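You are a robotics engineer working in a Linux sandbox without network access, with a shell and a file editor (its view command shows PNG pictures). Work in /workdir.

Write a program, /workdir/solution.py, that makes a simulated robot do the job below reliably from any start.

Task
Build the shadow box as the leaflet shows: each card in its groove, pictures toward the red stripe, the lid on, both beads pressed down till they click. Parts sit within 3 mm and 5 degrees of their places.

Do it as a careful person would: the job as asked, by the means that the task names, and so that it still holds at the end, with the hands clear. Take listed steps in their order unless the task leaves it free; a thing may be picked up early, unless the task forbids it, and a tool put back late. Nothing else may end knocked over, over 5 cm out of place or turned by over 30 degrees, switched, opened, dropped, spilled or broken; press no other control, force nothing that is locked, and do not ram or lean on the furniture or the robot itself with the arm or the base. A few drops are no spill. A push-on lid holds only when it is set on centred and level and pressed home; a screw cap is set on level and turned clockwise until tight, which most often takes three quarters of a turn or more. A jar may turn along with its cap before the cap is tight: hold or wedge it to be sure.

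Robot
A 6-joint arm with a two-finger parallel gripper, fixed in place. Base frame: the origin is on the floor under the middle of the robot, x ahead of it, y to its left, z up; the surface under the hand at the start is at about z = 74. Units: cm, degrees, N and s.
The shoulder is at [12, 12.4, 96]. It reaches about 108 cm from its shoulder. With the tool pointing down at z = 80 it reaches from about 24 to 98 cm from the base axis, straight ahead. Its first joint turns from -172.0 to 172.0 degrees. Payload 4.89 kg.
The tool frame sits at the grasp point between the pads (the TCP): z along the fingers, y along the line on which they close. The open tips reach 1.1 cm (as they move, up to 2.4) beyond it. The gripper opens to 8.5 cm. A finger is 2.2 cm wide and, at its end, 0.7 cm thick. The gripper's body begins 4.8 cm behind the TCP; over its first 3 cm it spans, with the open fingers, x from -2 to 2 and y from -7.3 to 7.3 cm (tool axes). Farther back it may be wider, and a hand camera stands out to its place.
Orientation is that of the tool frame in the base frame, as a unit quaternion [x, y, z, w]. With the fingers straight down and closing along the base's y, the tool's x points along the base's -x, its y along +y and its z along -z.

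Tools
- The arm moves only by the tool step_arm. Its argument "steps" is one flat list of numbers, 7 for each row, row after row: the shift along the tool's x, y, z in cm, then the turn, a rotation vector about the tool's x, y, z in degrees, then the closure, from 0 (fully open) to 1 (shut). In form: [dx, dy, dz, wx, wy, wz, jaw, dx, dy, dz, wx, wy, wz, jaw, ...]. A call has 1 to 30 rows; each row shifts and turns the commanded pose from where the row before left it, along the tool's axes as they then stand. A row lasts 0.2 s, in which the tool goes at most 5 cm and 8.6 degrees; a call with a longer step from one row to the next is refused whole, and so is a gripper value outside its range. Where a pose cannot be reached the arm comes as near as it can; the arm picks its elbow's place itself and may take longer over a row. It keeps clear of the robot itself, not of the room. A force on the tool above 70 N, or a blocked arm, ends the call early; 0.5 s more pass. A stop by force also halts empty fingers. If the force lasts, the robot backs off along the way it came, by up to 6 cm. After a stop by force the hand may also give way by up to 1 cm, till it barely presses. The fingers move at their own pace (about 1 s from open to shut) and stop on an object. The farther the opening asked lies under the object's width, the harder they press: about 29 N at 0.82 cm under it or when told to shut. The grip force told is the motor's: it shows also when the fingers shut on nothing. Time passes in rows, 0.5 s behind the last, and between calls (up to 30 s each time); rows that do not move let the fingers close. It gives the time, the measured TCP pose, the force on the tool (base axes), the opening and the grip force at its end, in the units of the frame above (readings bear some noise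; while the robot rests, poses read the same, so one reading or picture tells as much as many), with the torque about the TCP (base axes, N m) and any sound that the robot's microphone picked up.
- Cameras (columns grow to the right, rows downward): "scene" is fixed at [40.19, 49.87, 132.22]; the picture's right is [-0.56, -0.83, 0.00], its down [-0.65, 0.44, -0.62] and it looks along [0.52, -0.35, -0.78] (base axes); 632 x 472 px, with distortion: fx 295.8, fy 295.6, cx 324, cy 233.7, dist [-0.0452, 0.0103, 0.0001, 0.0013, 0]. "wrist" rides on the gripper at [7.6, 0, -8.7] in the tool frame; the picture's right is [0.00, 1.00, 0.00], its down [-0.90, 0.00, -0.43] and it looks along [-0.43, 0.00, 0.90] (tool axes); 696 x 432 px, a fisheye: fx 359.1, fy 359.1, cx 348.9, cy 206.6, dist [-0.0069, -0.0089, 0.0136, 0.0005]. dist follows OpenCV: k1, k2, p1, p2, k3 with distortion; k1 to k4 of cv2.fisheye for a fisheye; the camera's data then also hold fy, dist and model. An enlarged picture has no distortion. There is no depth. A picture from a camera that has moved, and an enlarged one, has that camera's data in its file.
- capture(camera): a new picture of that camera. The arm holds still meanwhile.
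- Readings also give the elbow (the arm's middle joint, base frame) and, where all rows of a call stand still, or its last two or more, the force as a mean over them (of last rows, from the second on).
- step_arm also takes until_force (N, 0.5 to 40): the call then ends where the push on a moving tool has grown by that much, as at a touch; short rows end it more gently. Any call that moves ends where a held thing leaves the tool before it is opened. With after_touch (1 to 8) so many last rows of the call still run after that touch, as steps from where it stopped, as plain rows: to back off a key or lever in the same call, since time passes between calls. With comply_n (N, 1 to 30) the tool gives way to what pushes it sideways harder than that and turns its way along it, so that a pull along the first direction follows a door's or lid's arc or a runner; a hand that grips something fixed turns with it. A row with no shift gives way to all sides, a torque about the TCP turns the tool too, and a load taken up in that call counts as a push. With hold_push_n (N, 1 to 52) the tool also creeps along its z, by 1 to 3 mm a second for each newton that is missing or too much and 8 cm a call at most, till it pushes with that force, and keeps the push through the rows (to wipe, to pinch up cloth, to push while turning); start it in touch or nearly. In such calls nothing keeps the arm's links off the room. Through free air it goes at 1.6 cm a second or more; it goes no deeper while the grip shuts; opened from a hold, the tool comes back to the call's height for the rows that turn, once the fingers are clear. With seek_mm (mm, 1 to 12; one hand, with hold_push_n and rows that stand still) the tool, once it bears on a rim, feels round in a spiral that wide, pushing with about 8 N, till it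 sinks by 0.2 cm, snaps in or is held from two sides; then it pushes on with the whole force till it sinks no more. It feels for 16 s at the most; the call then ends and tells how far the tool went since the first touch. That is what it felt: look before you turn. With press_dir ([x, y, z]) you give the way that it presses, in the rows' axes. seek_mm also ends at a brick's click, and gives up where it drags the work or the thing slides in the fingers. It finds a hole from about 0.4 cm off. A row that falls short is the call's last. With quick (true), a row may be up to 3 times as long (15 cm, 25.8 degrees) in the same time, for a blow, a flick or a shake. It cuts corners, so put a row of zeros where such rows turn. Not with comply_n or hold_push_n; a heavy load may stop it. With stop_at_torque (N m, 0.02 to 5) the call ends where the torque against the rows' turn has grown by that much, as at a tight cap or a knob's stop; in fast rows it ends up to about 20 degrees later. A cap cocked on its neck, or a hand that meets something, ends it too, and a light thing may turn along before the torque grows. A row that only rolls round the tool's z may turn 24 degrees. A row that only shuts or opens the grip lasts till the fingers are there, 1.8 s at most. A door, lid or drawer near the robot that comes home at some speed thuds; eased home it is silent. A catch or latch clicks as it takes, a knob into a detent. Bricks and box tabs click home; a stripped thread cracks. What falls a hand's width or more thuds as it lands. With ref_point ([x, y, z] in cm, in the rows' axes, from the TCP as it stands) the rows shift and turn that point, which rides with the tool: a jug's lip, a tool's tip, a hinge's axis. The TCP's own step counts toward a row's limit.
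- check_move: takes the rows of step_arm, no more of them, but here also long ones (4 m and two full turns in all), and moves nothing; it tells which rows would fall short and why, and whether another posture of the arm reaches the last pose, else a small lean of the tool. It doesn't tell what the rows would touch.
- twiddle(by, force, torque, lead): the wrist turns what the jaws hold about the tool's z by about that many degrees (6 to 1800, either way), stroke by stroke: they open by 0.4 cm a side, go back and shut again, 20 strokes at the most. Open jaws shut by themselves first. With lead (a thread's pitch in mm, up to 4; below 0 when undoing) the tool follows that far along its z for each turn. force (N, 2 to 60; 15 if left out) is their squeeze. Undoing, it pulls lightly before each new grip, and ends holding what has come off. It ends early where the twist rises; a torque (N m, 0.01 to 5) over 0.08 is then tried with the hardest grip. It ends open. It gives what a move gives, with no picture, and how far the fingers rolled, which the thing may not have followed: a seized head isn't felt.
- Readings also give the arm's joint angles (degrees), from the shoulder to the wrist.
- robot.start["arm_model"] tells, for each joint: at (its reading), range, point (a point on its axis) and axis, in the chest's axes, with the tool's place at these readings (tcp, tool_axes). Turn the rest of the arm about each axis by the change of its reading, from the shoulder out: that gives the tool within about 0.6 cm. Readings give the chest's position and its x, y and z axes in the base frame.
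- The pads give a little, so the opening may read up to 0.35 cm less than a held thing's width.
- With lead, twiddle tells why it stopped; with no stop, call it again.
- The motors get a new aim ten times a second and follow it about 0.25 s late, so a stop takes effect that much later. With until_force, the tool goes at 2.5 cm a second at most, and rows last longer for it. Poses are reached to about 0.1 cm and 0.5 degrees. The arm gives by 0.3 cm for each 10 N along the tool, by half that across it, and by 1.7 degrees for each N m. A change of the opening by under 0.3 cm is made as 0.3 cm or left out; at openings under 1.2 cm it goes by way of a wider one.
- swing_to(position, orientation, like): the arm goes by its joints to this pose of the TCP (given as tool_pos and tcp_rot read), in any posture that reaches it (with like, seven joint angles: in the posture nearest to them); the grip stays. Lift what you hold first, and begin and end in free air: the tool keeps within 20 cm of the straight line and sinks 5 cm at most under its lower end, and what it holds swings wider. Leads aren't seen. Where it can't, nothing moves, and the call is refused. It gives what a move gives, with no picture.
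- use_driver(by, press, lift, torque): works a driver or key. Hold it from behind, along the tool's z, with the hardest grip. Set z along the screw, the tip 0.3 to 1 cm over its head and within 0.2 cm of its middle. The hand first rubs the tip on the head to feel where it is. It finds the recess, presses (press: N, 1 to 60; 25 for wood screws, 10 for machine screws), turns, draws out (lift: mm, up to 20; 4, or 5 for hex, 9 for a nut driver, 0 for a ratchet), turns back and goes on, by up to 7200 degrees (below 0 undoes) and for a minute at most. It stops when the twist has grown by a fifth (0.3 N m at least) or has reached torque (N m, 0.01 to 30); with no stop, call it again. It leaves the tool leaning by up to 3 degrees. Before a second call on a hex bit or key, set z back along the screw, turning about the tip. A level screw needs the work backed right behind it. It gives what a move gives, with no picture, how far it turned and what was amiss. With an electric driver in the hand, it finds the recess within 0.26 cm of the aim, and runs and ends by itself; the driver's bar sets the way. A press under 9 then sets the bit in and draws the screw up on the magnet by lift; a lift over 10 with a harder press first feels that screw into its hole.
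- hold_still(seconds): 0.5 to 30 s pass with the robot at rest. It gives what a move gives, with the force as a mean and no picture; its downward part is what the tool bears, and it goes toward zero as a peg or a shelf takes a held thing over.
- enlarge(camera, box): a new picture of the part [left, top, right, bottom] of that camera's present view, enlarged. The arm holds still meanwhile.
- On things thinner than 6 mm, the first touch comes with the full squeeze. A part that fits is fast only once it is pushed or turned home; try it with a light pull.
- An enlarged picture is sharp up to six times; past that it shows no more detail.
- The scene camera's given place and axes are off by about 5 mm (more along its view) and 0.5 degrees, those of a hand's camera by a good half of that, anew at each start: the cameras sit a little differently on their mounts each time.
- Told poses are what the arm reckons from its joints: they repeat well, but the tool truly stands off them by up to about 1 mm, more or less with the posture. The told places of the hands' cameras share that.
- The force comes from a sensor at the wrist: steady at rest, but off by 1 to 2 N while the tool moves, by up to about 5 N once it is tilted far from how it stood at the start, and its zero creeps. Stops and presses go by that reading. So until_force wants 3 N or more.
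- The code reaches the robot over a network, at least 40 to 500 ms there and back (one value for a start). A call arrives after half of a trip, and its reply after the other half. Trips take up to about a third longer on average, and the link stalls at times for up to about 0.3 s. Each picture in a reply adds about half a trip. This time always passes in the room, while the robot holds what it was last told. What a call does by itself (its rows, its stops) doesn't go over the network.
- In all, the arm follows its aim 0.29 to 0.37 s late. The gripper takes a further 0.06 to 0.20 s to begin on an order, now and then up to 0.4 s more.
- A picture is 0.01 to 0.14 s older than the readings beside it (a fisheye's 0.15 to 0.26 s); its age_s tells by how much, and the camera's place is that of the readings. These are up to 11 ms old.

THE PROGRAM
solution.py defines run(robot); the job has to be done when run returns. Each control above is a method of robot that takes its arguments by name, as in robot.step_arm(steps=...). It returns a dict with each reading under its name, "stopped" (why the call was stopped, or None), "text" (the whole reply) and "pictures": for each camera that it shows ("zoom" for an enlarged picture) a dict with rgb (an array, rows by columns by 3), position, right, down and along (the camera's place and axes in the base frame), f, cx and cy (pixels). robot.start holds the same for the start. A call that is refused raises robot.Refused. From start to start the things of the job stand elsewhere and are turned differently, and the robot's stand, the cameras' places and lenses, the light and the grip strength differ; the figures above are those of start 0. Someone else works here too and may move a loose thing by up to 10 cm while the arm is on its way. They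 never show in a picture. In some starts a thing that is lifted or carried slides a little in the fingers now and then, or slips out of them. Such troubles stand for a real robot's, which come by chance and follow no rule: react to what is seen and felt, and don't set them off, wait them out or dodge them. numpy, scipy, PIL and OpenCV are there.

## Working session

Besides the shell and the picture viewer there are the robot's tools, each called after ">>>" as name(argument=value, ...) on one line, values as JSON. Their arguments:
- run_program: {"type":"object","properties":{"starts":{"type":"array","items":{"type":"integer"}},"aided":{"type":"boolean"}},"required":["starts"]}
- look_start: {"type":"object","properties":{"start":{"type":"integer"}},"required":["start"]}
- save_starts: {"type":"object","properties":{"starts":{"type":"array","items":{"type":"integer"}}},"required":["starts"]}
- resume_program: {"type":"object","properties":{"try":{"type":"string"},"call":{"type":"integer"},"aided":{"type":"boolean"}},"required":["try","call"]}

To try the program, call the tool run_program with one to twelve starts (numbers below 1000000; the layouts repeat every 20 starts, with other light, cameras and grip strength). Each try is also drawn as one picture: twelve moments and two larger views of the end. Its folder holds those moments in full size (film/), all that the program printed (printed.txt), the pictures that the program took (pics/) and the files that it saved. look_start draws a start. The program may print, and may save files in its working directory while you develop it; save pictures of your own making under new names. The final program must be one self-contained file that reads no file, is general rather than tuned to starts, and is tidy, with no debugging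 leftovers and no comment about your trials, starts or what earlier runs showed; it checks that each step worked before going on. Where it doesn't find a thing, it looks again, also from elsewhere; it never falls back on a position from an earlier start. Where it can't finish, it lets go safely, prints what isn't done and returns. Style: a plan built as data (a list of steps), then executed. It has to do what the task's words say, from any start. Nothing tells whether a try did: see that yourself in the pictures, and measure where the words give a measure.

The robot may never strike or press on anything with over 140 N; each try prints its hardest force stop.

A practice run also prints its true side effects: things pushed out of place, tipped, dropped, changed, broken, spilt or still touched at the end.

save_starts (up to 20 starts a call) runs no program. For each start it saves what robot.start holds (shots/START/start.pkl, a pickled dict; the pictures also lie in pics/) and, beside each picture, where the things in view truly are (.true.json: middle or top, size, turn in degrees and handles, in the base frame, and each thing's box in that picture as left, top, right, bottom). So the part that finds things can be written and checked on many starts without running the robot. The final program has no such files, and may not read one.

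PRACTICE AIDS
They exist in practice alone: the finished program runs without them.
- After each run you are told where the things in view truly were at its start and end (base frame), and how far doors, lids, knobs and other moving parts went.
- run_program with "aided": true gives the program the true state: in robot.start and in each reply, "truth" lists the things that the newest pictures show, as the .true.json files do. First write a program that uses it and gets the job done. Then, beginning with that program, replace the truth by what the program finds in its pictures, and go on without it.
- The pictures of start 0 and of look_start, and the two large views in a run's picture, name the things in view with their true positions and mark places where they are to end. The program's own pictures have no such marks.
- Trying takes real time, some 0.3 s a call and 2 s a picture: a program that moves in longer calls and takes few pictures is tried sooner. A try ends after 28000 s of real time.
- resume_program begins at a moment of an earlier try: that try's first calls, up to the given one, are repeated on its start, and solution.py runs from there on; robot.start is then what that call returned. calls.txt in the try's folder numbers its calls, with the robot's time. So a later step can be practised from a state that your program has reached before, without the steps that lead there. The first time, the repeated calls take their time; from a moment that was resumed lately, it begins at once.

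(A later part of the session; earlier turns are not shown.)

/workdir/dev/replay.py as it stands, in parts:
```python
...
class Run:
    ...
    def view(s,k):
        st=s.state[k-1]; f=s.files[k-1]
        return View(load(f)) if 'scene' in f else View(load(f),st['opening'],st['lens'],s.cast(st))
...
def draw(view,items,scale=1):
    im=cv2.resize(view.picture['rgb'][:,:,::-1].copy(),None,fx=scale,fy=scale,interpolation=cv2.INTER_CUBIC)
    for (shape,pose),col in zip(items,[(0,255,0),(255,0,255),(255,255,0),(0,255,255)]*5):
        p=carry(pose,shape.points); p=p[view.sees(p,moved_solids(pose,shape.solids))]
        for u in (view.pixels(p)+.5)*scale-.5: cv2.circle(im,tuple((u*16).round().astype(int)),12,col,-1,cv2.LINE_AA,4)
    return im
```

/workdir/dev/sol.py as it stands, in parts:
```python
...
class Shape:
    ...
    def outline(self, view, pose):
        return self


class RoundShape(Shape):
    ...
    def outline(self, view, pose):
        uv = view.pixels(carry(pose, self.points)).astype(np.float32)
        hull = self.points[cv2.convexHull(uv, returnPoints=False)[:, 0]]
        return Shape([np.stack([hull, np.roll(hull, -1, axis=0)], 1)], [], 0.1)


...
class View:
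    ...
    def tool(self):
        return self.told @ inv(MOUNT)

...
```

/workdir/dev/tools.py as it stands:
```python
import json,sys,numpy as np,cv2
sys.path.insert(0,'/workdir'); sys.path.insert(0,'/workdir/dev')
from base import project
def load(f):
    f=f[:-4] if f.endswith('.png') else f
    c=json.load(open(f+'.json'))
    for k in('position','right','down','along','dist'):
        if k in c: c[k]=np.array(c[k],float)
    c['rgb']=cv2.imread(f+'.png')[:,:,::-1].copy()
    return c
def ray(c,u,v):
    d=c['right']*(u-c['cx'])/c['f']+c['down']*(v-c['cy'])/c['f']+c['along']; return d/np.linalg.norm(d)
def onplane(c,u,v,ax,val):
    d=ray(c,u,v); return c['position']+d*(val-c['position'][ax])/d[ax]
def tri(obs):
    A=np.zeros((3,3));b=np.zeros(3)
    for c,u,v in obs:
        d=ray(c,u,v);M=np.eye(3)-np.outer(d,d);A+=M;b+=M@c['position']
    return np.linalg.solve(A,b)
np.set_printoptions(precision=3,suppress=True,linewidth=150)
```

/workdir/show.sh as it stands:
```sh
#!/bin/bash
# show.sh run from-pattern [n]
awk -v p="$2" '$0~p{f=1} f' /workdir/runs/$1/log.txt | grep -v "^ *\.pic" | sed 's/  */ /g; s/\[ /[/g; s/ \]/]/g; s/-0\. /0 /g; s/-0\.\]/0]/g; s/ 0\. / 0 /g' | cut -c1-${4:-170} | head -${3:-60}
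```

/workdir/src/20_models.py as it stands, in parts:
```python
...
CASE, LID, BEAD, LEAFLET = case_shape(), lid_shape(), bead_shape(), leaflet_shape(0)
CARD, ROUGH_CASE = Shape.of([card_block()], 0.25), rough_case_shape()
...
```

>>> run_program(starts=[0,8,12,13,6,17], aided=true)

```text
start 0: the program ran to its end; ended at 583 s after 328 calls; force stops 0; side effects: none; picture: runs/017_start0/film.png
truly, at the start (base frame, cm): yellow sunset card middle [66.5, 57.0, 80.1], turned -90.0 degrees; purple hill card middle [66.5, 10.0, 80.1], turned -90.0 degrees; red town card middle [57.5, 49.0, 80.1], turned -90.0 degrees; green tree card middle [57.5, 10.0, 80.1], turned -90.0 degrees; blue river card middle [48.5, 46.0, 80.1], turned -90.0 degrees; cream arch card middle [48.5, 10.0, 80.1], turned -90.0 degrees; slotted lid middle [65.2, -10.3, 76.6], turned -160.0 degrees; red end bead middle [63.9, 37.5, 76.1], turned 68.0 degrees; red end bead middle [60.4, 44.4, 76.1], turned -79.0 degrees
truly, at the end (base frame, cm): yellow sunset card middle [59.8, 28.0, 81.7], turned -90.0 degrees; purple hill card middle [57.8, 28.0, 81.7], turned -90.0 degrees; red town card middle [55.9, 28.1, 81.7], turned -90.0 degrees; green tree card middle [54.0, 28.1, 81.7], turned -90.0 degrees; blue river card middle [52.1, 28.1, 81.7], turned -90.0 degrees; cream arch card middle [50.2, 28.0, 81.7], turned -90.0 degrees; slotted lid middle [54.9, 28.1, 88.4], turned 90.0 degrees; red end bead middle [57.5, -8.0, 76.1], turned 107.0 degrees; red end bead middle [60.4, 44.4, 76.1], turned -79.0 degrees
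first bead: there is no way to take it
first bead: it is nowhere to be seen
first bead: it is nowhere to be seen
first bead: it is nowhere to be seen
first bead: it is nowhere to be seen
first bead: it is nowhere to be seen

start 8: the program ran to its end; ended at 861 s after 406 calls; force stops 0; side effects: none; picture: runs/017_start8/film.png
truly, at the start (base frame, cm): yellow sunset card middle [76.5, 27.0, 80.1], turned -90.0 degrees; purple hill card middle [76.5, -20.0, 80.1], turned -90.0 degrees; red town card middle [67.5, 19.0, 80.1], turned -90.0 degrees; green tree card middle [67.5, -20.0, 80.1], turned -90.0 degrees; blue river card middle [58.5, 16.0, 80.1], turned -90.0 degrees; cream arch card middle [58.5, -20.0, 80.1], turned -90.0 degrees; slotted lid middle [71.6, -42.9, 76.6], turned 124.0 degrees; red end bead middle [49.0, 2.4, 75.0], turned -94.0 degrees; red end bead middle [73.5, 10.7, 76.1], turned -53.0 degrees; grooved case middle [65.0, -2.0, 81.8], turned -90.0 degrees
truly, at the end (base frame, cm): yellow sunset card middle [69.8, -1.9, 81.7], turned -90.0 degrees; purple hill card middle [67.8, -1.9, 81.7], turned -90.0 degrees; red town card middle [65.9, -2.0, 81.7], turned -90.0 degrees; green tree card middle [64.0, -1.9, 81.7], turned -90.0 degrees; blue river card middle [62.1, -1.9, 81.7], turned -90.0 degrees; cream arch card middle [60.3, -1.9, 81.7], turned -90.0 degrees; slotted lid middle [65.0, -1.9, 88.4], turned 90.0 degrees; red end bead middle [65.0, -9.3, 88.5], turned 136.0 degrees; red end bead middle [65.0, 5.3, 88.5], turned 70.0 degrees; grooved case middle [65.0, -2.0, 81.8], turned -90.0 degrees; shadow box project board middle [68.0, -2.0, 75.7], turned -90.0 degrees; shadow box leaflet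 middle [94.2, -3.4, 87.3], turned -96.0 degrees
purple hill card: it slipped out of the fingers

start 12: the program ran to its end; ended at 468 s after 227 calls; force stops 0; side effects: card tree is still touched; picture: runs/017_start12/film.png
truly, at the start (base frame, cm): yellow sunset card middle [76.5, 27.0, 80.1], turned -90.0 degrees; purple hill card middle [76.5, -20.0, 80.1], turned -90.0 degrees; red town card middle [67.5, 19.0, 80.1], turned -90.0 degrees; green tree card middle [67.5, -20.0, 80.1], turned -90.0 degrees; blue river card middle [58.5, 16.0, 80.1], turned -90.0 degrees; cream arch card middle [58.5, -20.0, 80.1], turned -90.0 degrees; slotted lid middle [75.2, -43.1, 76.6], turned 135.0 degrees; red end bead middle [64.5, 30.0, 76.1], turned 45.0 degrees; red end bead middle [71.0, 10.4, 76.1], turned -65.0 degrees
truly, at the end (base frame, cm): yellow sunset card middle [69.7, -2.1, 81.7], turned -90.0 degrees; purple hill card middle [67.8, -2.1, 81.7], turned -90.0 degrees; red town card middle [65.9, -2.1, 81.7], turned -90.0 degrees; green tree card middle [63.7, -4.6, 96.0], turned -89.0 degrees; blue river card middle [58.5, 16.0, 80.1], turned -90.0 degrees; cream arch card middle [58.5, -20.0, 80.1], turned -90.0 degrees; slotted lid middle [75.2, -43.1, 76.6], turned 135.0 degrees; red end bead middle [64.5, 30.0, 76.1], turned 45.0 degrees; red end bead middle [71.0, 10.4, 76.1], turned -65.0 degrees; grooved case middle [65.0, -2.0, 81.8], turned -90.0 degrees; shadow box project board middle [68.0, -2.0, 75.7], turned -90.0 degrees; shadow box leaflet middle [92.5, -6.8, 87.3], turned -91.0 degrees
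green tree card: it doesn't go into its place
green tree card: the hand can't get there
green tree card: the hand can't get there
green tree card: the hand can't get there
green tree card: the hand can't get there
green tree card: the hand can't get there
green tree card: the hand can't get there
green tree card: the hand can't get there

start 13: the program ran to its end; ended at 976 s after 503 calls; force stops 0; side effects: none; picture: runs/017_start13/film.png
truly, at the start (base frame, cm): yellow sunset card middle [87.3, -20.9, 80.1], turned -135.0 degrees; purple hill card middle [54.1, -54.1, 80.1], turned -135.0 degrees; red town card middle [75.3, -20.2, 80.1], turned -135.0 degrees; green tree card middle [47.7, -47.7, 80.1], turned -135.0 degrees; blue river card middle [66.8, -15.9, 80.1], turned -135.0 degrees; cream arch card middle [41.4, -41.4, 80.1], turned -135.0 degrees; slotted lid middle [33.2, -64.5, 76.6], turned 115.0 degrees; red end bead middle [69.2, -17.3, 76.1], turned -71.0 degrees; red end bead middle [51.4, -18.6, 75.0], turned -126.0 degrees; grooved case middle [58.7, -33.2, 81.8], turned -135.0 degrees; shadow box project board middle [60.8, -35.4, 75.7], turned -135.0 degrees
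truly, at the end (base frame, cm): yellow sunset card middle [62.1, -36.7, 81.7], turned -135.0 degrees; purple hill card middle [60.7, -35.2, 81.7], turned -135.0 degrees; red town card middle [59.4, -33.9, 81.7], turned -135.0 degrees; green tree card middle [58.0, -32.5, 81.7], turned -135.0 degrees; blue river card middle [56.7, -31.2, 81.7], turned -135.0 degrees; cream arch card middle [55.3, -30.0, 81.7], turned -135.0 degrees; slotted lid middle [58.6, -33.3, 88.4], turned -135.0 degrees; red end bead middle [63.9, -28.1, 88.5], turned 63.0 degrees; red end bead middle [53.6, -38.4, 88.5], turned -121.0 degrees; grooved case middle [58.7, -33.2, 81.8], turned -135.0 degrees; shadow box project board middle [60.8, -35.4, 75.7], turned -135.0 degrees; shadow box leaflet middle [81.6, -54.8, 87.3], turned -134.0 degrees
first bead: it isn't where it was

start 6: the program ran to its end; ended at 609 s after 342 calls; force stops 0; side effects: none; picture: runs/017_start6/film.png
truly, at the start (base frame, cm): yellow sunset card middle [66.5, 52.0, 80.1], turned -90.0 degrees; purple hill card middle [66.5, 5.0, 80.1], turned -90.0 degrees; red town card middle [57.5, 44.0, 80.1], turned -90.0 degrees; green tree card middle [57.5, 5.0, 80.1], turned -90.0 degrees; blue river card middle [48.5, 41.0, 80.1], turned -90.0 degrees; cream arch card middle [48.5, 5.0, 80.1], turned -90.0 degrees; slotted lid middle [57.1, -11.1, 76.6], turned -17.0 degrees; red end bead middle [63.2, 37.3, 76.1], turned -140.0 degrees; red end bead middle [52.4, 47.4, 76.1], turned 151.0 degrees; grooved case middle [55.0, 23.0, 81.8], turned -90.0 degrees; shadow box project board middle [58.0, 23.0, 75.7], turned -90.0 degrees; shadow box leaflet middle [85.1, 28.7, 87.3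], turned -87.0 degrees
truly, at the end (base frame, cm): yellow sunset card middle [59.7, 23.0, 81.7], turned -90.0 degrees; purple hill card middle [57.8, 23.1, 81.7], turned -90.0 degrees; red town card middle [55.9, 23.0, 81.7], turned -90.0 degrees; green tree card middle [54.0, 23.0, 81.7], turned -90.0 degrees; blue river card middle [52.1, 23.1, 81.7], turned -90.0 degrees; cream arch card middle [50.2, 23.0, 81.7], turned -90.0 degrees; slotted lid middle [55.1, 23.1, 88.4], turned -90.0 degrees; red end bead middle [55.0, 30.3, 88.5], turned -20.0 degrees; red end bead middle [55.0, 15.7, 88.5], turned -33.0 degrees; grooved case middle [55.0, 23.0, 81.8], turned -90.0 degrees; shadow box project board middle [58.0, 23.0, 75.7], turned -90.0 degrees; shadow box leaflet middle [85.1, 28.7, 87.3], turned -87.0 degrees

start 17: the program ran to its end; ended at 755 s after 340 calls; force stops 0; side effects: none; picture: runs/017_start17/film.png
truly, at the start (base frame, cm): yellow sunset card middle [66.5, 67.0, 80.1], turned -90.0 degrees; purple hill card middle [66.5, 20.0, 80.1], turned -90.0 degrees; red town card middle [57.5, 59.0, 80.1], turned -90.0 degrees; green tree card middle [57.5, 20.0, 80.1], turned -90.0 degrees; blue river card middle [48.5, 56.0, 80.1], turned -90.0 degrees; cream arch card middle [48.5, 20.0, 80.1], turned -90.0 degrees; slotted lid middle [56.9, -2.3, 76.6], turned -103.0 degrees; red end bead middle [47.8, 67.3, 76.1], turned -136.0 degrees; red end bead middle [43.8, 48.5, 74.9], turned 85.0 degrees
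truly, at the end (base frame, cm): yellow sunset card middle [59.7, 37.9, 81.7], turned -91.0 degrees; purple hill card middle [57.7, 38.0, 81.7], turned -91.0 degrees; red town card middle [55.8, 38.1, 81.7], turned -91.0 degrees; green tree card middle [54.0, 38.1, 81.7], turned -91.0 degrees; blue river card middle [52.1, 38.1, 81.7], turned -91.0 degrees; cream arch card middle [50.2, 38.0, 81.7], turned -91.0 degrees; slotted lid middle [54.9, 38.1, 88.4], turned 89.0 degrees; red end bead middle [55.0, 45.3, 88.5], turned 41.0 degrees; red end bead middle [54.9, 30.7, 88.5], turned 172.0 degrees; grooved case middle [54.9, 38.0, 81.8], turned -91.0 degrees; shadow box project board middle [58.0, 38.0, 75.7], turned -90.0 degrees; shadow box leaflet middle [84.1, 31.8, 87.3], turned -92.0 degrees
```

```bash
cd /workdir && ./show.sh 017_start0 '>press_bead_on' 45; echo ------; ./show.sh 017_start12 '>insert_card green' 60
```

```text
>press_bead_on first bead 1 [call 216 t=393.4]
 ~fit_bead (<[8.94 9.5 1.02] r[-0.3 -0.3 -0.2]>, 0.76) 7s
 <spot_bead True <[8.94 9.5 1.02] r[0 0 -0.1]> 14s
 <choose_grasp (G[0.87 0 1.86]z[-0.42 0 -0.91]x[0.91 0 -0.42], <[0. 7.26 13.4] r[0. 0 179.7]>)
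 >take first bead [call 226 t=412.3]
 ~sight_bead d(tool) [-0.13 0.04 0.06 0.01 -0.01 0.] (<[8.8 9.46 1.02] r[0. 0 -0.1]>, 0.87)
 =truth red end bead [-0.29 7.2 16.72] -108.00 4 in tool [0.21 -0.01 1.61]
 ~fit_pose CLOSED_CASE (<[-0.03 0.07 0] r[0. 0 -0.1]>, 0.74) d [0 0.11 0 0 0 0.17]
 ~sight_bead d(tool) [-0.04 0.02 -0.08 0 0 0.01] (<[0.09 7.22 16.47] r[0.3 -0.2 179.9]>, 0.83)
 #249 stopped in row 19 touch [-1. 1.3 -0.6] w 1.88 <[0.06 7.38 14.1] r[0.1 -0.2 179.8]>
 #250 stopped in row 4: touch [-1.1 1.1 -0.4] w 1.88 <[0.05 7.38 14.1] r[0.1 -0.2 179.8]>
 =truth red end bead [-0.39 7.4 16.62] -108.00 4 in tool [0.23 0.04 1.59]
 ~fit_pose CLOSED_CASE (<[-0.03 0.08 0] r[0. 0 0]>, 0.73) d [0.01 0 0 0 0 0.05]
 ~sight_bead d(tool) [0.01 0 0.02 0.01 0.02 0.] (<[0.05 7.36 16.36] r[-0.1 -0.2 179.8]>, 0.83)
 #261 stopped in row 18 touch [-1.1 1.5 -0.8] w 1.88 <[0.02 7.46 14.08] r[-0.1 -0.2 179.9]>
 #262 stopped in row 4: touch [-2.3 1.3 0.4] w 1.88 <[-0.01 7.45 14.08] r[0.1 -0.2 179.9]>
 ~fit_pose CLOSED_CASE (<[-0.03 0.09 0] r[0. 0 0.]>, 0.71) d [0 0.01 0 0 0 0.04]
 ~sight_bead d(tool) [0.02 0 0.04 -0.01 0 0.01] (<[0.03 7.47 16.39] r[0.1 -0.9 -179.6]>, 0.84)
 #273 stopped in row 20 touch [-1.8 1.2 -0.6] w 1.88 <[-0.05 7.23 14.03] r[-0.1 -0.2 179.8]>
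 #274 stopped in row 5: touch [-1.6 1.3 -1.] w 1.88 <[-0.08 7.22 14.03] r[0.1 -0.2 179.8]>
 =truth red end bead [-1.89 7.6 13.32] -90.00 90 in tool [1.22 0.4 3.62]
 =truth red end bead [5.43 16.38 1.02] -79.00 0
 ~sight_bead d(tool) [0.49 0.3 1.01 0.01 0.02 0.01] (<[-0.05 7.7 12.28] r[0 0 0.]>, 0.56)
<press_bead_on False 74s
>press_bead_on first bead 1 [call 287 t=502.6]
 ~fit_bead (<[-1.77 7.63 13.38] r[-126.3 0.2 128.2]>, 0.85) 8s
 <spot_bead True <[-1.77 7.63 13.38] r[-126.3 0.2 128.2]> 14s
 >turn_bead_up first bead [call 297 t=519.4]
 <choose_grasp (G[-1.72 0 1.03]z[0.86 0 -0.51]x[0.51 0 0.86], <[3. -36. 1.21] r[0. 19.1 -0.1]>) 3s
 >take first bead [call 297 t=519.4]
 ~sight_bead d(tool) [0.03 0.01 -0.02 0 0 0.] (<[-1.8 7.64 13.38] r[-126.3 0.2 128.2]>, 0.94)
 >set_down [call 309 t=542.1]
 #316 stopped in row 20 touch [-2. 1.9 -0.6] w 1.88 <[2.93 -36.02 1.14] r[-0.2 19.1 0.1]>
<press_bead_on False 38s
>press_bead_on first bead 1 [call 318 t=562.1]
 =truth red end bead [2.41 -36.01 1.02] 107.00 0
 ~fit_bead (<[2.46 -36.01 1.] r[-0.3 -0.4 -0.2]>, 0.77) 7s
 <spot_bead True <[2.46 -36.01 1.] r[0 0 -0.1]> 15s
 <choose_grasp None 67s
 >turn_bead_up first bead [call 328 t=582.9]
 <choose_grasp None 591s
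 !!TROUBLE there is no way to take it [call 328] line 1438
>press_bead_on first bead 1 [call 328 t=582.9]
 <spot_bead False None 11s
 >search first bead [call 328 t=582.9]
------
>insert_card green tree card 3 [call 116 t=262.3]
 <choose_grasp (G[5.43 0.58 0.]z[-0.97 -0.24 0]x[-0.24 0.97 0], <[-0.96 -0.03 6.6] r[-0.2 -90. -0.2]>)
 >take green tree card [call 116 t=262.3]
 ~fit_pose CARD (<[2.41 -17.98 5.07] r[0 -90. 0.]>, 0.91) d [0.02 0 0.01 0.02 0.03 -0.03]
 =truth green tree c [-0.9 -0.13 18.51] -90.00 4 in tool [0.65 0 5.67]
 ~fit_pose CASE (<[-0.03 -0.03 0.] r[0. 0 -0.2]>, 0.71) d [-0.01 0 0 0 0. 0.03]
 #135 stopped in row 16 touch [-0.1 0.6 0.6] w 0.20 <[-0.94 0.01 16.54] r[-0.2 -90. 0.2]>
 #136 stopped in row 6: touch [-0.3 0.4 -0.3] w 0.20 <[-1. 0.01 16.48] r[-0.2 -90. 0.2]>
 ~fit_pose CASE (<[-0.02 -0.06 0.] r[0. 0 -0.2]>, 0.69) d [0.01 -0.02 0 0 0. 0.01]
 #145 stopped in row 18 touch [-0.2 0.4 0.6] w 0.20 <[-0.97 0.21 16.41] r[0. -89.9 0.1]>
 #146 stopped in row 4: touch [0.4 0.5 1.1] w 0.20 <[-0.98 0.19 16.41] r[0. -89.9 0.1]>
 =truth green tree c [-0.9 -0.33 18.61] -90.00 5 in tool [0.53 0.06 5.71]
 ~fit_pose CASE (<[-0.01 -0.03 0.] r[0. 0 -0.2]>, 0.71) d [0.01 0.03 0 0 0. -0.02]
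 #155 stopped in row 19 touch [-0.2 0.5 0.2] w 0.20 <[-0.96 -0.25 16.35] r[0.4 -90.3 -0.2]>
 #156 stopped in row 5: touch [0. 0.1 0.2] w 0.20 <[-0.93 -0.16 16.26] r[0.1 -90.4 0.1]>
 =truth green tree c [-1. -0.33 18.61] -90.00 7 in tool [0.45 0 5.72]
 ~fit_pose CASE (<[-0.01 -0.05 0.] r[0. 0 -0.2]>, 0.69) d [0. -0.02 0 0. 0 0.02]
 #165 stopped in row 19 touch [0.1 0.2 0.5] w 0.20 <[-0.67 0.03 16.15] r[-0.5 -90. -0.2]>
 #167 stopped in row 5: touch [-0.3 0.6 -0.2] w 0.20 <[-0.69 0.06 15.05] r[-0.4 -90.2 -0.2]>
 #168 stopped in row 3: touch [-0.2 0.4 0.3] w 0.20 <[-0.7 0.01 15.02] r[-0.2 -90.2 -0.2]>
 =truth green tree c [-0.9 -1.23 19.11] -90.00 20 in tool [-0.51 0.06 5.41]
 ~fit_pose CASE (<[0. -0.06 0.] r[0. 0 -0.2]>, 0.71) d [0.01 -0.02 0 0 0. 0.01]
 #175 stopped in row 5: touch [-0.3 0.7 -0.4] w 0.20 <[-1.12 -0.01 14.77] r[-0.3 -89.8 0.1]>
 #176 stopped in row 3: touch [0.7 0.4 0.6] w 0.20 <[-1.15 -0.03 14.58] r[-0.3 -89.8 0.1]>
 #177 stopped in row 3: touch [0. 1. 0.2] w 0.20 <[-1.2 0.03 14.41] r[-0.3 -89.8 0.1]>
 #178 stopped in row 3: touch [0. 0.3 -0.4] w 0.20 <[-1.13 0.04 14.18] r[-0.3 -89.8 0.1]>
 =truth green tree c [-1. -1.63 19.51] -90.00 28 in tool [-1.01 -0.02 5.21]
 ~fit_pose CASE (<[-0.02 -0.07 0.] r[0. 0 -0.2]>, 0.70) d [-0.02 0 0 0 0. 0.]
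 #188 stopped in row 6: touch [-1. 0.8 -0.1] w 0.20 <[-0.71 0.24 13.93] r[-0.4 -89.8 0.1]>
 #189 stopped in row 3: touch [-0.9 0.9 -0.5] w 0.20 <[-0.73 0.31 13.77] r[-0.4 -89.8 0.1]>
 #190 stopped in row 3: touch [-0.8 1. -0.4] w 0.20 <[-0.68 0.26 13.52] r[-0.3 -89.8 0.]>
 #191 stopped in row 3: touch [-1.2 0.6 -0.1] w 0.20 <[-0.71 0.26 13.43] r[-0.7 -89.8 0.1]>
 =truth green tree c [-0.9 -2.13 19.91] -90.00 36 in tool [-1.54 0.01 4.85]
 ~fit_pose CASE (<[-0.03 -0.08 0.] r[0. 0 -0.1]>, 0.69) d [-0.01 -0.01 0 0 0. 0.08]
 #201 stopped in row 7: touch [0.2 0.2 0.] w 0.20 <[-1.12 -0.25 13.65] r[-0.1 -90. -0.4]>
 #202 stopped in row 3: touch [0.6 0.9 0.] w 0.20 <[-1.19 -0.22 13.52] r[-0.2 -90.2 0]>
 =truth green tree c [-0.9 -2.33 20.11] -90.00 40 in tool [-1.77 0.04 4.69]
 ~fit_pose CASE (<[-0.03 -0.08 0.] r[0. 0 -0.1]>, 0.69) d [-0.01 0 0 0 0. 0]
 #212 stopped in row 6: touch [-0.3 1. -0.9] w 0.20 <[-0.76 -0.24 14.07] r[0.1 -90.1 0.3]>
 #213 stopped in row 4: touch [-1.2 0.8 -0.3] w 0.20 <[-0.84 -0.22 13.35] r[0 -89.8 0.2]>
 #214 stopped in row 3: touch [-0.9 0.9 -0.3] w 0.20 <[-0.8 -0.24 13.23] r[-0.1 -89.9 0.2]>
 =truth green tree c [-0.9 -2.43 20.21] -90.00 43 in tool [-1.93 0.05 4.58]
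 ~fit_pose CASE (<[-0.01 -0.07 0.] r[0. 0 -0.1]>, 0.70) d [0.02 0.01 0 0. 0 0.02]
 #224 stopped in row 8: touch [0.6 0.7 -0.8] w 0.20 <[-1.23 0.2 12.95] r[0. -89.9 0.1]>
 #225 stopped in row 3: touch [0.1 1.5 -1.] w 0.20 <[-1.14 0.27 12.65] r[-0.2 -90.1 0.4]>
 #226 stopped in row 3: touch [0.2 0.2 0.6] w 0.20 <[-1.2 0.23 12.5] r[-0.4 -90.1 0.6]>
 !!TROUBLE it doesn't go into its place [call 227] line 1153
>set_down [call 227 t=468.1]
 !!TROUBLE the hand can't get there [call 227] line 990
>set_down [call 227 t=468.1]
 !!TROUBLE the hand can't get there [call 227] line 990
>set_down [call 227 t=468.1]
 !!TROUBLE the hand can't get there [call 227] line 990
>set_down [call 227 t=468.1]
 !!TROUBLE the hand can't get there [call 227] line 990
>set_down [call 227 t=468.1]
 !!TROUBLE the hand can't get there [call 227] line 990
>set_down [call 227 t=468.1]
 !!TROUBLE the hand can't get there [call 227] line 990
>set_down [call 227 t=468.1]
```

```bash
cd /workdir && for s in 0 8 13 6 17; do echo == $s; ./show.sh 017_start$s '>press_bead_on' 200 | grep -E "choose_grasp|in tool|sight_bead|snap|TROUBLE|<press" | cut -c1-140; done; grep -n "in tool" runs/017_start*/log.txt | grep -v "bead\|lid" | awk '{print $1,$3,$(NF-6),$(NF-5),$(NF-4),$(NF-3),$(NF-2),$(NF-1),$NF}' | cut -c10-100 | head -50
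```

```text
== 0
 <choose_grasp (G[0.87 0 1.86]z[-0.42 0 -0.91]x[0.91 0 -0.42], <[0. 7.26 13.4] r[0. 0 179.7]>)
 ~sight_bead d(tool) [-0.13 0.04 0.06 0.01 -0.01 0.] (<[8.8 9.46 1.02] r[0. 0 -0.1]>, 0.87)
 =truth red end bead [-0.29 7.2 16.72] -108.00 4 in tool [0.21 -0.01 1.61]
 ~sight_bead d(tool) [-0.04 0.02 -0.08 0 0 0.01] (<[0.09 7.22 16.47] r[0.3 -0.2 179.9]>, 0.83)
 =truth red end bead [-0.39 7.4 16.62] -108.00 4 in tool [0.23 0.04 1.59]
 ~sight_bead d(tool) [0.01 0 0.02 0.01 0.02 0.] (<[0.05 7.36 16.36] r[-0.1 -0.2 179.8]>, 0.83)
 ~sight_bead d(tool) [0.02 0 0.04 -0.01 0 0.01] (<[0.03 7.47 16.39] r[0.1 -0.9 -179.6]>, 0.84)
 =truth red end bead [-1.89 7.6 13.32] -90.00 90 in tool [1.22 0.4 3.62]
 ~sight_bead d(tool) [0.49 0.3 1.01 0.01 0.02 0.01] (<[-0.05 7.7 12.28] r[0 0 0.]>, 0.56)
<press_bead_on False 74s
 <choose_grasp (G[-1.72 0 1.03]z[0.86 0 -0.51]x[0.51 0 0.86], <[3. -36. 1.21] r[0. 19.1 -0.1]>) 3s
 ~sight_bead d(tool) [0.03 0.01 -0.02 0 0 0.] (<[-1.8 7.64 13.38] r[-126.3 0.2 128.2]>, 0.94)
<press_bead_on False 38s
 <choose_grasp None 67s
 <choose_grasp None 591s
 !!TROUBLE there is no way to take it [call 328] line 1438
 !!TROUBLE it is nowhere to be seen [call 328] line 1242
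 !!TROUBLE it is nowhere to be seen [call 328] line 1242
 !!TROUBLE it is nowhere to be seen [call 328] line 1242
 !!TROUBLE it is nowhere to be seen [call 328] line 1242
 !!TROUBLE it is nowhere to be seen [call 328] line 1242
== 8
 <choose_grasp (G[0.19 0.34 1.83]z[-0.1 -0.18 -0.98]x[0.49 0.85 -0.21], <[0.06 7.32 13.4] r[0. 0 120.1]>) 12s
 ~sight_bead d(tool) [-0.03 0.02 0.01 0.01 -0.01 -0.01] (<[8.57 12.68 0.99] r[0 0 0]>, 0.81)
 =truth red end bead [0.08 7.28 16.64] 68.00 1 in tool [-0.02 0.02 1.67]
 ~sight_bead d(tool) [-0.02 0 -0.08 -0.01 0.02 0] (<[0.11 7.31 16.56] r[-0.1 0.1 120.2]>, 0.90)
 #298 heard: snap [-6. 1.4 16.2] w 1.92 <[0.09 7.33 13.42] r[-0.4 0 120.2]>
 =truth red end bead [0.08 7.28 13.54] 70.00 0 in tool [-0.14 -0.02 4.36]
 ~sight_bead d(tool) [0.01 0.01 0.02 0.03 -0.01 0.01] (<[0.1 7.31 13.38] r[0 0 -0.1]>, 0.93)
<press_bead_on True 59s
 <choose_grasp (G[-2. 0 -0.01]z[1. 0 0.01]x[0. 1. 0.], <[-3. 32. 0.99] r[69.6 69.5 -69.1]>)
 ~sight_bead d(tool) [-0.06 0.01 0 0.01 -0.03 0.] (<[-15.95 4.34 -0.09] r[1.9 90.4 -1.9]>, 0.90)
<press_bead_on False 44s
 <choose_grasp (G[-1.76 0.02 0.94]z[0.88 -0.01 -0.47]x[0.47 0 0.88], <[-3. 32. 1.22] r[0.1 21.9 0.5]>)
 ~sight_bead d(tool) [-0.05 0.01 0.03 -0.01 0 0.] (<[-2.97 32.09 0.99] r[71.1 70.1 -68.2]>, 0.92)
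<press_bead_on False 36s
 <choose_grasp (G[0. 0 1.7]z[0. 0 -1.]x[1. 0 0.], <[0.09 -7.29 13.4] r[0. 0 179.9]>)
 ~sight_bead d(tool) [-0.07 0.02 0 0.01 0 0.] (<[-3.66 31.9 1.03] r[0. 0 0]>, 0.84)
 =truth red end bead [0.07 -7.22 16.74] 135.00 0 in tool [-0.07 0 1.56]
 ~sight_bead d(tool) [0. 0.01 -0.14 0.01 0 0.] (<[0.01 -7.19 16.76] r[0.2 0.7 180.]>, 0.86)
 #401 heard: snap [-1.9 -0.6 13.4] w 1.92 <[0.02 -7.29 13.5] r[-0.4 -0.2 179.9]>
 =truth red end bead [0.07 -7.32 13.54] 136.00 0 in tool [-0.08 -0.06 4.22]
 ~sight_bead d(tool) [0 -0.03 -0.1 -0.02 -0.02 0] (<[0.04 -7.27 13.5] r[0. 0 0]>, 0.89)
<press_bead_on True 50s
== 13
 <choose_grasp (G[-2. 0 -0.01]z[1. 0 0.01]x[0. 1. 0], <[-1. -31. 0.99] r[35.6 85.2 -35.3]>)
 ~sight_bead d(tool) [0.19 0.38 0 -0.01 0 -0.01] (<[-15.19 5.49 -0.12] r[-5.3 90.3 5.3]>, 0.00)
 !!TROUBLE it isn't where it was [call 230] line 1099
 <choose_grasp (G[0. 0 1.7]z[0. 0 -1.]x[1. 0 0.], <[-0.06 7.19 13.4] r[0 0 179.9]>)
 ~sight_bead d(tool) [-0.09 0.02 0 -0.02 0 -0.01] (<[-3.82 18.62 0.99] r[0 0 44.7]>, 0.87)
 =truth red end bead [-0.22 7.07 16.45] 64.00 0 in tool [0.09 -0.04 1.51]
 ~sight_bead d(tool) [0 0 -0.01 0.02 -0.01 0] (<[-0.2 7.14 16.3] r[0.5 0.2 -180.]>, 0.86)
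 =truth red end bead [-0.15 7.29 16.45] 64.00 1 in tool [0.12 0 1.62]
 ~sight_bead d(tool) [0 -0.01 -0.03 0.01 0.03 0.] (<[-0.12 7.28 16.41] r[-0.5 -0.3 -180.]>, 0.78)
 ~sight_bead d(tool) [0. 0 0.04 0 0.01 0.02] (<[-0.11 7.3 16.37] r[0.1 0 -180.]>, 0.86)
 ~sight_bead d(tool) [0 0 -0.01 -0.01 0.01 0] (<[-0.08 7.25 16.35] r[0. 0.2 -179.5]>, 0.86)
 #335 heard: snap [-2.1 2.8 17.9] w 1.88 <[0.12 7.23 13.1] r[0.1 -0.5 -180.]>
 =truth red end bead [0.06 7.21 13.45] 63.00 0 in tool [0.08 0.05 3.91]
 ~sight_bead d(tool) [0 -0.02 -0.13 -0.01 -0.01 0.] (<[-0.07 7.23 13.53] r[0. 0 0.1]>, 0.91)
<press_bead_on True 102s
 <choose_grasp (G[-2. 0 -0.02]z[1. 0 0.01]x[-0.01 0 1.], <[-1. -31. 0.99] r[-35.2 85.6 34.8]>)
 ~sight_bead d(tool) [-0.05 0.03 0 0.01 0.01 -0.01] (<[-18.4 -3.58 -0.13] r[11. 90.1 -10.9]>, 0.91)
<press_bead_on False 76s
 <choose_grasp (G[-1.73 0 1.]z[0.87 0 -0.5]x[0.5 0 0.87], <[-1. -31. 1.21] r[-7.8 19. 44.2]>)
 ~sight_bead d(tool) [-0.06 -0.02 0.04 0 0.01 0] (<[-0.95 -30.99 0.99] r[-36. 84.7 36.]>, 0.76)
<press_bead_on False 36s
 <choose_grasp (G[0. 0 1.7]z[0. 0 -1.]x[1. 0 0.], <[0.05 -7.37 13.4] r[0. 0 -179.9]>)
 ~sight_bead d(tool) [-0.12 -0.01 0 0. 0.01 -0.01] (<[-1.49 -31.39 0.98] r[0. 0 44.7]>, 0.87)
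 =truth red end bead [0.01 -7.45 16.55] -131.00 0 in tool [0.11 -0.02 1.55]
 ~sight_bead d(tool) [0 -0.04 0.08 0.01 0.01 -0.01] (<[0.04 -7.45 16.33] r[-0.3 0.3 179.9]>, 0.80)
 =truth red end bead [0.01 -7.45 13.55] -121.00 0 in tool [0.07 -0.07 3.5]
 ~sight_bead d(tool) [0. 0.06 -0.2 0.02 -0.01 0.01] (<[-0.06 -7.38 13.6] r[0 0 -0.1]>, 0.76)
<press_bead_on False 61s
 #498 heard: snap [-2. 2.2 13.] w 0.00
 ~sight_bead d(tool) [0. 0.05 -0.16 0 0 0] (<[-0.06 -7.39 13.56] r[0 0 -0.1]>, 0.84)
<press_bead_on True 12s
== 6
 <choose_grasp (G[0.19 0.34 1.83]z[-0.1 -0.18 -0.98]x[0.49 0.85 -0.21], <[-0.05 7.32 13.4] r[0 0 119.7]>) 18s
 ~sight_bead d(tool) [-0.01 -0.01 0 0 -0.01 -0.01] (<[8.18 14.29 1.02] r[0 0 -0.1]>, 0.87)
 =truth red end bead [0.11 7.31 16.55] -20.00 0 in tool [-0.04 0.01 1.68]
 ~sight_bead d(tool) [-0.01 -0.01 -0.03 0 -0.01 -0.01] (<[0.06 7.29 16.39] r[0.3 0 119.6]>, 0.90)
 #271 heard: snap [-0.2 -0.8 12.6] w 1.95 <[0.06 7.33 13.35] r[0 -0.4 119.6]>
 =truth red end bead [0.11 7.31 13.45] -20.00 0 in tool [-0.16 -0.02 4.42]
 ~sight_bead d(tool) [-0.01 -0.04 -0.02 -0.02 0.01 0] (<[0.01 7.33 13.43] r[0. 0 -0.5]>, 0.93)
<press_bead_on True 63s
 <choose_grasp (G[0. 0 1.7]z[0. 0 -1.]x[1. 0 0.], <[-0.11 -7.23 13.4] r[0. 0 179.5]>)
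 ~sight_bead d(tool) [-0.03 -0.03 0 -0.03 -0.03 -0.02] (<[-2.61 24.43 0.99] r[0 0 -0.1]>, 0.94)
 =truth red end bead [-0.12 -7.29 16.55] -31.00 0 in tool [-0.09 -0.06 1.59]
 ~sight_bead d(tool) [0. -0.02 0.01 0 0.01 0.02] (<[-0.3 -7.27 16.45] r[-0.7 0.5 179.4]>, 0.72)
 =truth red end bead [0.18 -7.19 16.45] -30.00 1 in tool [-0.12 -0.05 1.65]
 ~sight_bead d(tool) [0. -0.01 0 0.01 0 0] (<[-0.02 -7.17 16.38] r[0.4 0 179.9]>, 0.87)
 ~sight_bead d(tool) [0. -0.01 -0.01 -0.02 -0.01 -0.01] (<[-0.01 -7.17 16.5] r[-0.4 -0.4 179.4]>, 0.72)
 #337 heard: snap [-4.5 -0.4 14.7] w 1.91 <[-0.04 -7.31 13.37] r[0.2 0 179.9]>
 =truth red end bead [0.08 -7.29 13.45] -33.00 0 in tool [-0.02 -0.07 4.4]
 ~sight_bead d(tool) [0. -0.09 -0.07 -0.01 0.01 0] (<[-0.06 -7.26 13.47] r[0. 0 -0.2]>, 0.94)
<press_bead_on True 73s
== 17
 <choose_grasp (G[0. 0 1.7]z[0. 0 -1.]x[1. 0 0.], <[0 7.32 13.4] r[0. 0 179.9]>)
 ~sight_bead d(tool) [0.01 0 0 0 -0.02 -0.01] (<[-7.15 29.32 1.02] r[0 0 -0.1]>, 0.92)
 =truth red end bead [-0.08 7.37 16.55] 44.00 0 in tool [0.04 0.03 1.65]
 ~sight_bead d(tool) [0. -0.01 0.02 -0.01 -0.02 0.] (<[-0.03 7.42 16.48] r[0. -0.2 -179.8]>, 0.78)
 #263 heard: snap [-2.2 -2.2 13.9] w 1.92 <[0.09 7.38 13.41] r[-0.2 0.2 179.6]>
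 =truth red end bead [0.02 7.27 13.45] 42.00 0 in tool [-0.01 -0.06 4.36]
 ~sight_bead d(tool) [0. -0.09 -0.09 0.02 -0.01 0] (<[0. 7.36 13.49] r[0 0 -0.2]>, 0.83)
<press_bead_on True 41s
 <choose_grasp (G[-1.73 0 1.01]z[0.86 0 -0.5]x[0.5 0 0.86], <[3. -36. 1.21] r[0. 19.8 0]>)
 ~sight_bead d(tool) [-0.03 0.02 0.02 0 0 -0.02] (<[-11.11 10.52 -0.13] r[-125.1 4.1 125.7]>, 0.89)
<press_bead_on False 44s
 <choose_grasp (G[0. 0 1.7]z[0. 0 -1.]x[1. 0 0.], <[-0.04 -7.15 13.4] r[0. 0 179.8]>)
 ~sight_bead d(tool) [-0.07 0 0. 0.01 0.01 -0.01] (<[2.44 -35.96 0.99] r[0. 0 0]>, 0.92)
 =truth red end bead [-0.1 -7.23 16.45] 171.00 0 in tool [0.07 -0.01 1.62]
 ~sight_bead d(tool) [0 0.01 0.06 0.01 0 0.01] (<[0. -7.13 16.32] r[0.2 0.2 179.9]>, 0.86)
 #335 heard: snap [-0.6 -1.6 14.4] w 1.92 <[-0.07 -7.22 13.31] r[0 0.4 179.5]>
 =truth red end bead [-0.1 -7.33 13.45] 172.00 0 in tool [-0.02 -0.05 4.32]
 ~sight_bead d(tool) [0. -0.11 0.09 -0.01 -0.01 0.02] (<[-0.07 -7.27 13.31] r[0. 0 -0.4]>, 0.84)
<press_bead_on True 50s
start0/log.txt:42: yellow -90.00 0 in tool [0.86 0. 5.85]
start0/log.txt:56: purple 1 in tool [ 0.66 -0.01 5.35]
start0/log.txt:69: red -90.00 1 in tool [0.86 0.02 5.53]
start0/log.txt:82: green 0 in tool [ 0.83 -0.04 5.37]
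start0/log.txt:95: blue -90.00 1 in tool [0.8 0.02 5.43]
start0/log.txt:108: cream in tool [ 0.75 -0.03 5.5 ]
start12/log.txt:42: yellow 0 in tool [ 0.65 -0.01 5.44]
start12/log.txt:56: purple -90.00 1 in tool [0.73 0.07 5.37]
start12/log.txt:69: red 0 in tool [ 0.75 -0.02 5.34]
start12/log.txt:82: green 4 in tool [ 0.65 -0. 5.67]
start12/log.txt:91: green -90.00 5 in tool [0.53 0.06 5.71]
start12/log.txt:96: green 7 in tool [ 0.45 -0. 5.72]
start12/log.txt:102: green -90.00 20 in tool [-0.51 0.06 5.41]
start12/log.txt:109: green -90.00 28 in tool [-1.01 -0.02 5.21]
start12/log.txt:116: green -90.00 36 in tool [-1.54 0.01 4.85]
start12/log.txt:121: green -90.00 40 in tool [-1.77 0.04 4.69]
start12/log.txt:127: green -90.00 43 in tool [-1.93 0.05 4.58]
start13/log.txt:40: yellow 1 in tool [ 0.76 -0.03 5.23]
start13/log.txt:53: purple in tool [ 0.69 -0.01 5.4 ]
start13/log.txt:66: red 0 in tool [ 0.59 -0.01 5.31]
start13/log.txt:79: green 0 in tool [ 0.72 -0.03 5.23]
start13/log.txt:92: blue -135.00 0 in tool [0.74 0. 5.37]
start13/log.txt:105: cream 0 in tool [ 0.57 -0.06 5.41]
start17/log.txt:42: yellow -90.00 0 in tool [0.96 0.02 5.22]
start17/log.txt:59: purple in tool [ 0.64 -0.04 5.4 ]
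start17/log.txt:72: red -90.00 0 in tool [0.74 0.04 5.44]
start17/log.txt:85: green -90.00 0 in tool [0.83 0.04 5.24]
start17/log.txt:98: blue 0 in tool [ 0.75 -0.02 5.36]
start17/log.txt:111: cream -90.00 0 in tool [0.78 0.02 5.39]
start6/log.txt:39: yellow -90.00 0 in tool [0.96 0.1 5.87]
start6/log.txt:53: purple 0 in tool [0.79 0. 5.4 ]
start6/log.txt:66: red -90.00 0 in tool [0.98 0.02 6.27]
start6/log.txt:80: green -90.00 1 in tool [0.86 0.05 5.35]
start6/log.txt:101: blue -90.00 1 in tool [0.79 0.02 5.37]
start6/log.txt:114: cream -90.00 0 in tool [0.78 0.11 5.41]
start8/log.txt:41: yellow -90.00 0 in tool [0.63 0.05 5.21]
start8/log.txt:87: purple -90.00 0 in tool [0.65 0.06 5.26]
start8/log.txt:100: red -90.00 1 in tool [0.79 0.01 5.28]
start8/log.txt:113: green -90.00 0 in tool [0.74 0.03 5.14]
start8/log.txt:126: blue -90.00 0 in tool [0.75 0.01 5.25]
start8/log.txt:139: cream -90.00 0 in tool [0.74 0.08 5.21]
```

```bash
cd /workdir && grep -n "pic\|>insert\|truth green" runs/017_start12/log.txt | sed -n '28,50p' | tr '\n' ' ' | cut -c1-900; ls runs/017_start12/pics | sed -n '24,34p' | tr '\n' ' '
```

```text
79:    .pic24 81:  .pic25 82:    =truth green tree c [-0.9  -0.13 18.51] -90.00 4 in tool [ 0.65 -0.    5.67] 86:  .pic26 90:  .pic27 91:    =truth green tree c [-0.9  -0.33 18.61] -90.00 5 in tool [0.53 0.06 5.71] 95:  .pic28 96:    =truth green tree c [-1.   -0.33 18.61] -90.00 7 in tool [ 0.45 -0.    5.72] 101:  .pic29 102:    =truth green tree c [-0.9  -1.23 19.11] -90.00 20 in tool [-0.51  0.06  5.41] 108:  .pic30 109:    =truth green tree c [-1.   -1.63 19.51] -90.00 28 in tool [-1.01 -0.02  5.21] 115:  .pic31 116:    =truth green tree c [-0.9  -2.13 19.91] -90.00 36 in tool [-1.54  0.01  4.85] 120:  .pic32 121:    =truth green tree c [-0.9  -2.33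 20.11] -90.00 40 in tool [-1.77  0.04  4.69] 126:  .pic33 127:    =truth green tree c [-0.9  -2.43 20.21] -90.00 43 in tool [-1.93  0.05  4.58] 
037_zoom.png 042_zoom.json 042_zoom.png 046_zoom.json 046_zoom.png 050_zoom.json 050_zoom.png 053_zoom.json 053_zoom.png 061_zoom.json 061_zoom.png 
```

```bash
cd /workdir/dev && cat > t_tmp.py <<'EOF'
from replay import *
R=Run('017_start12'); ims=[]
for k in (22,24,25,29):
    v=R.view(k); st=R.state[k-1]
    items=[(CARD,v.tool@st['in_hand'])] if st['held'] else []
    ims.append(cv2.resize(v.picture['rgb'][:,:,::-1],(480,480)))
R=Run('017_start0')
ks=[i+1 for i,st in enumerate(R.state) if st['held']==['first bead']]
print(ks)
for k in (ks[0]-1,ks[0],ks[1],ks[1]+6):
    v=R.view(k); st=R.state[k-1]; T=v.tool@st['in_hand']
    ims.append(cv2.resize(draw(v,[(BEAD.outline(v,T),T)] if k==ks[1] else []),(480,480)))
cv2.imwrite('/tmp/a.png',np.vstack([np.hstack(ims[:4]),np.hstack(ims[4:])]))
EOF
python t_tmp.py
```

```text
[41, 42, 43, 44, 45, 46]
```

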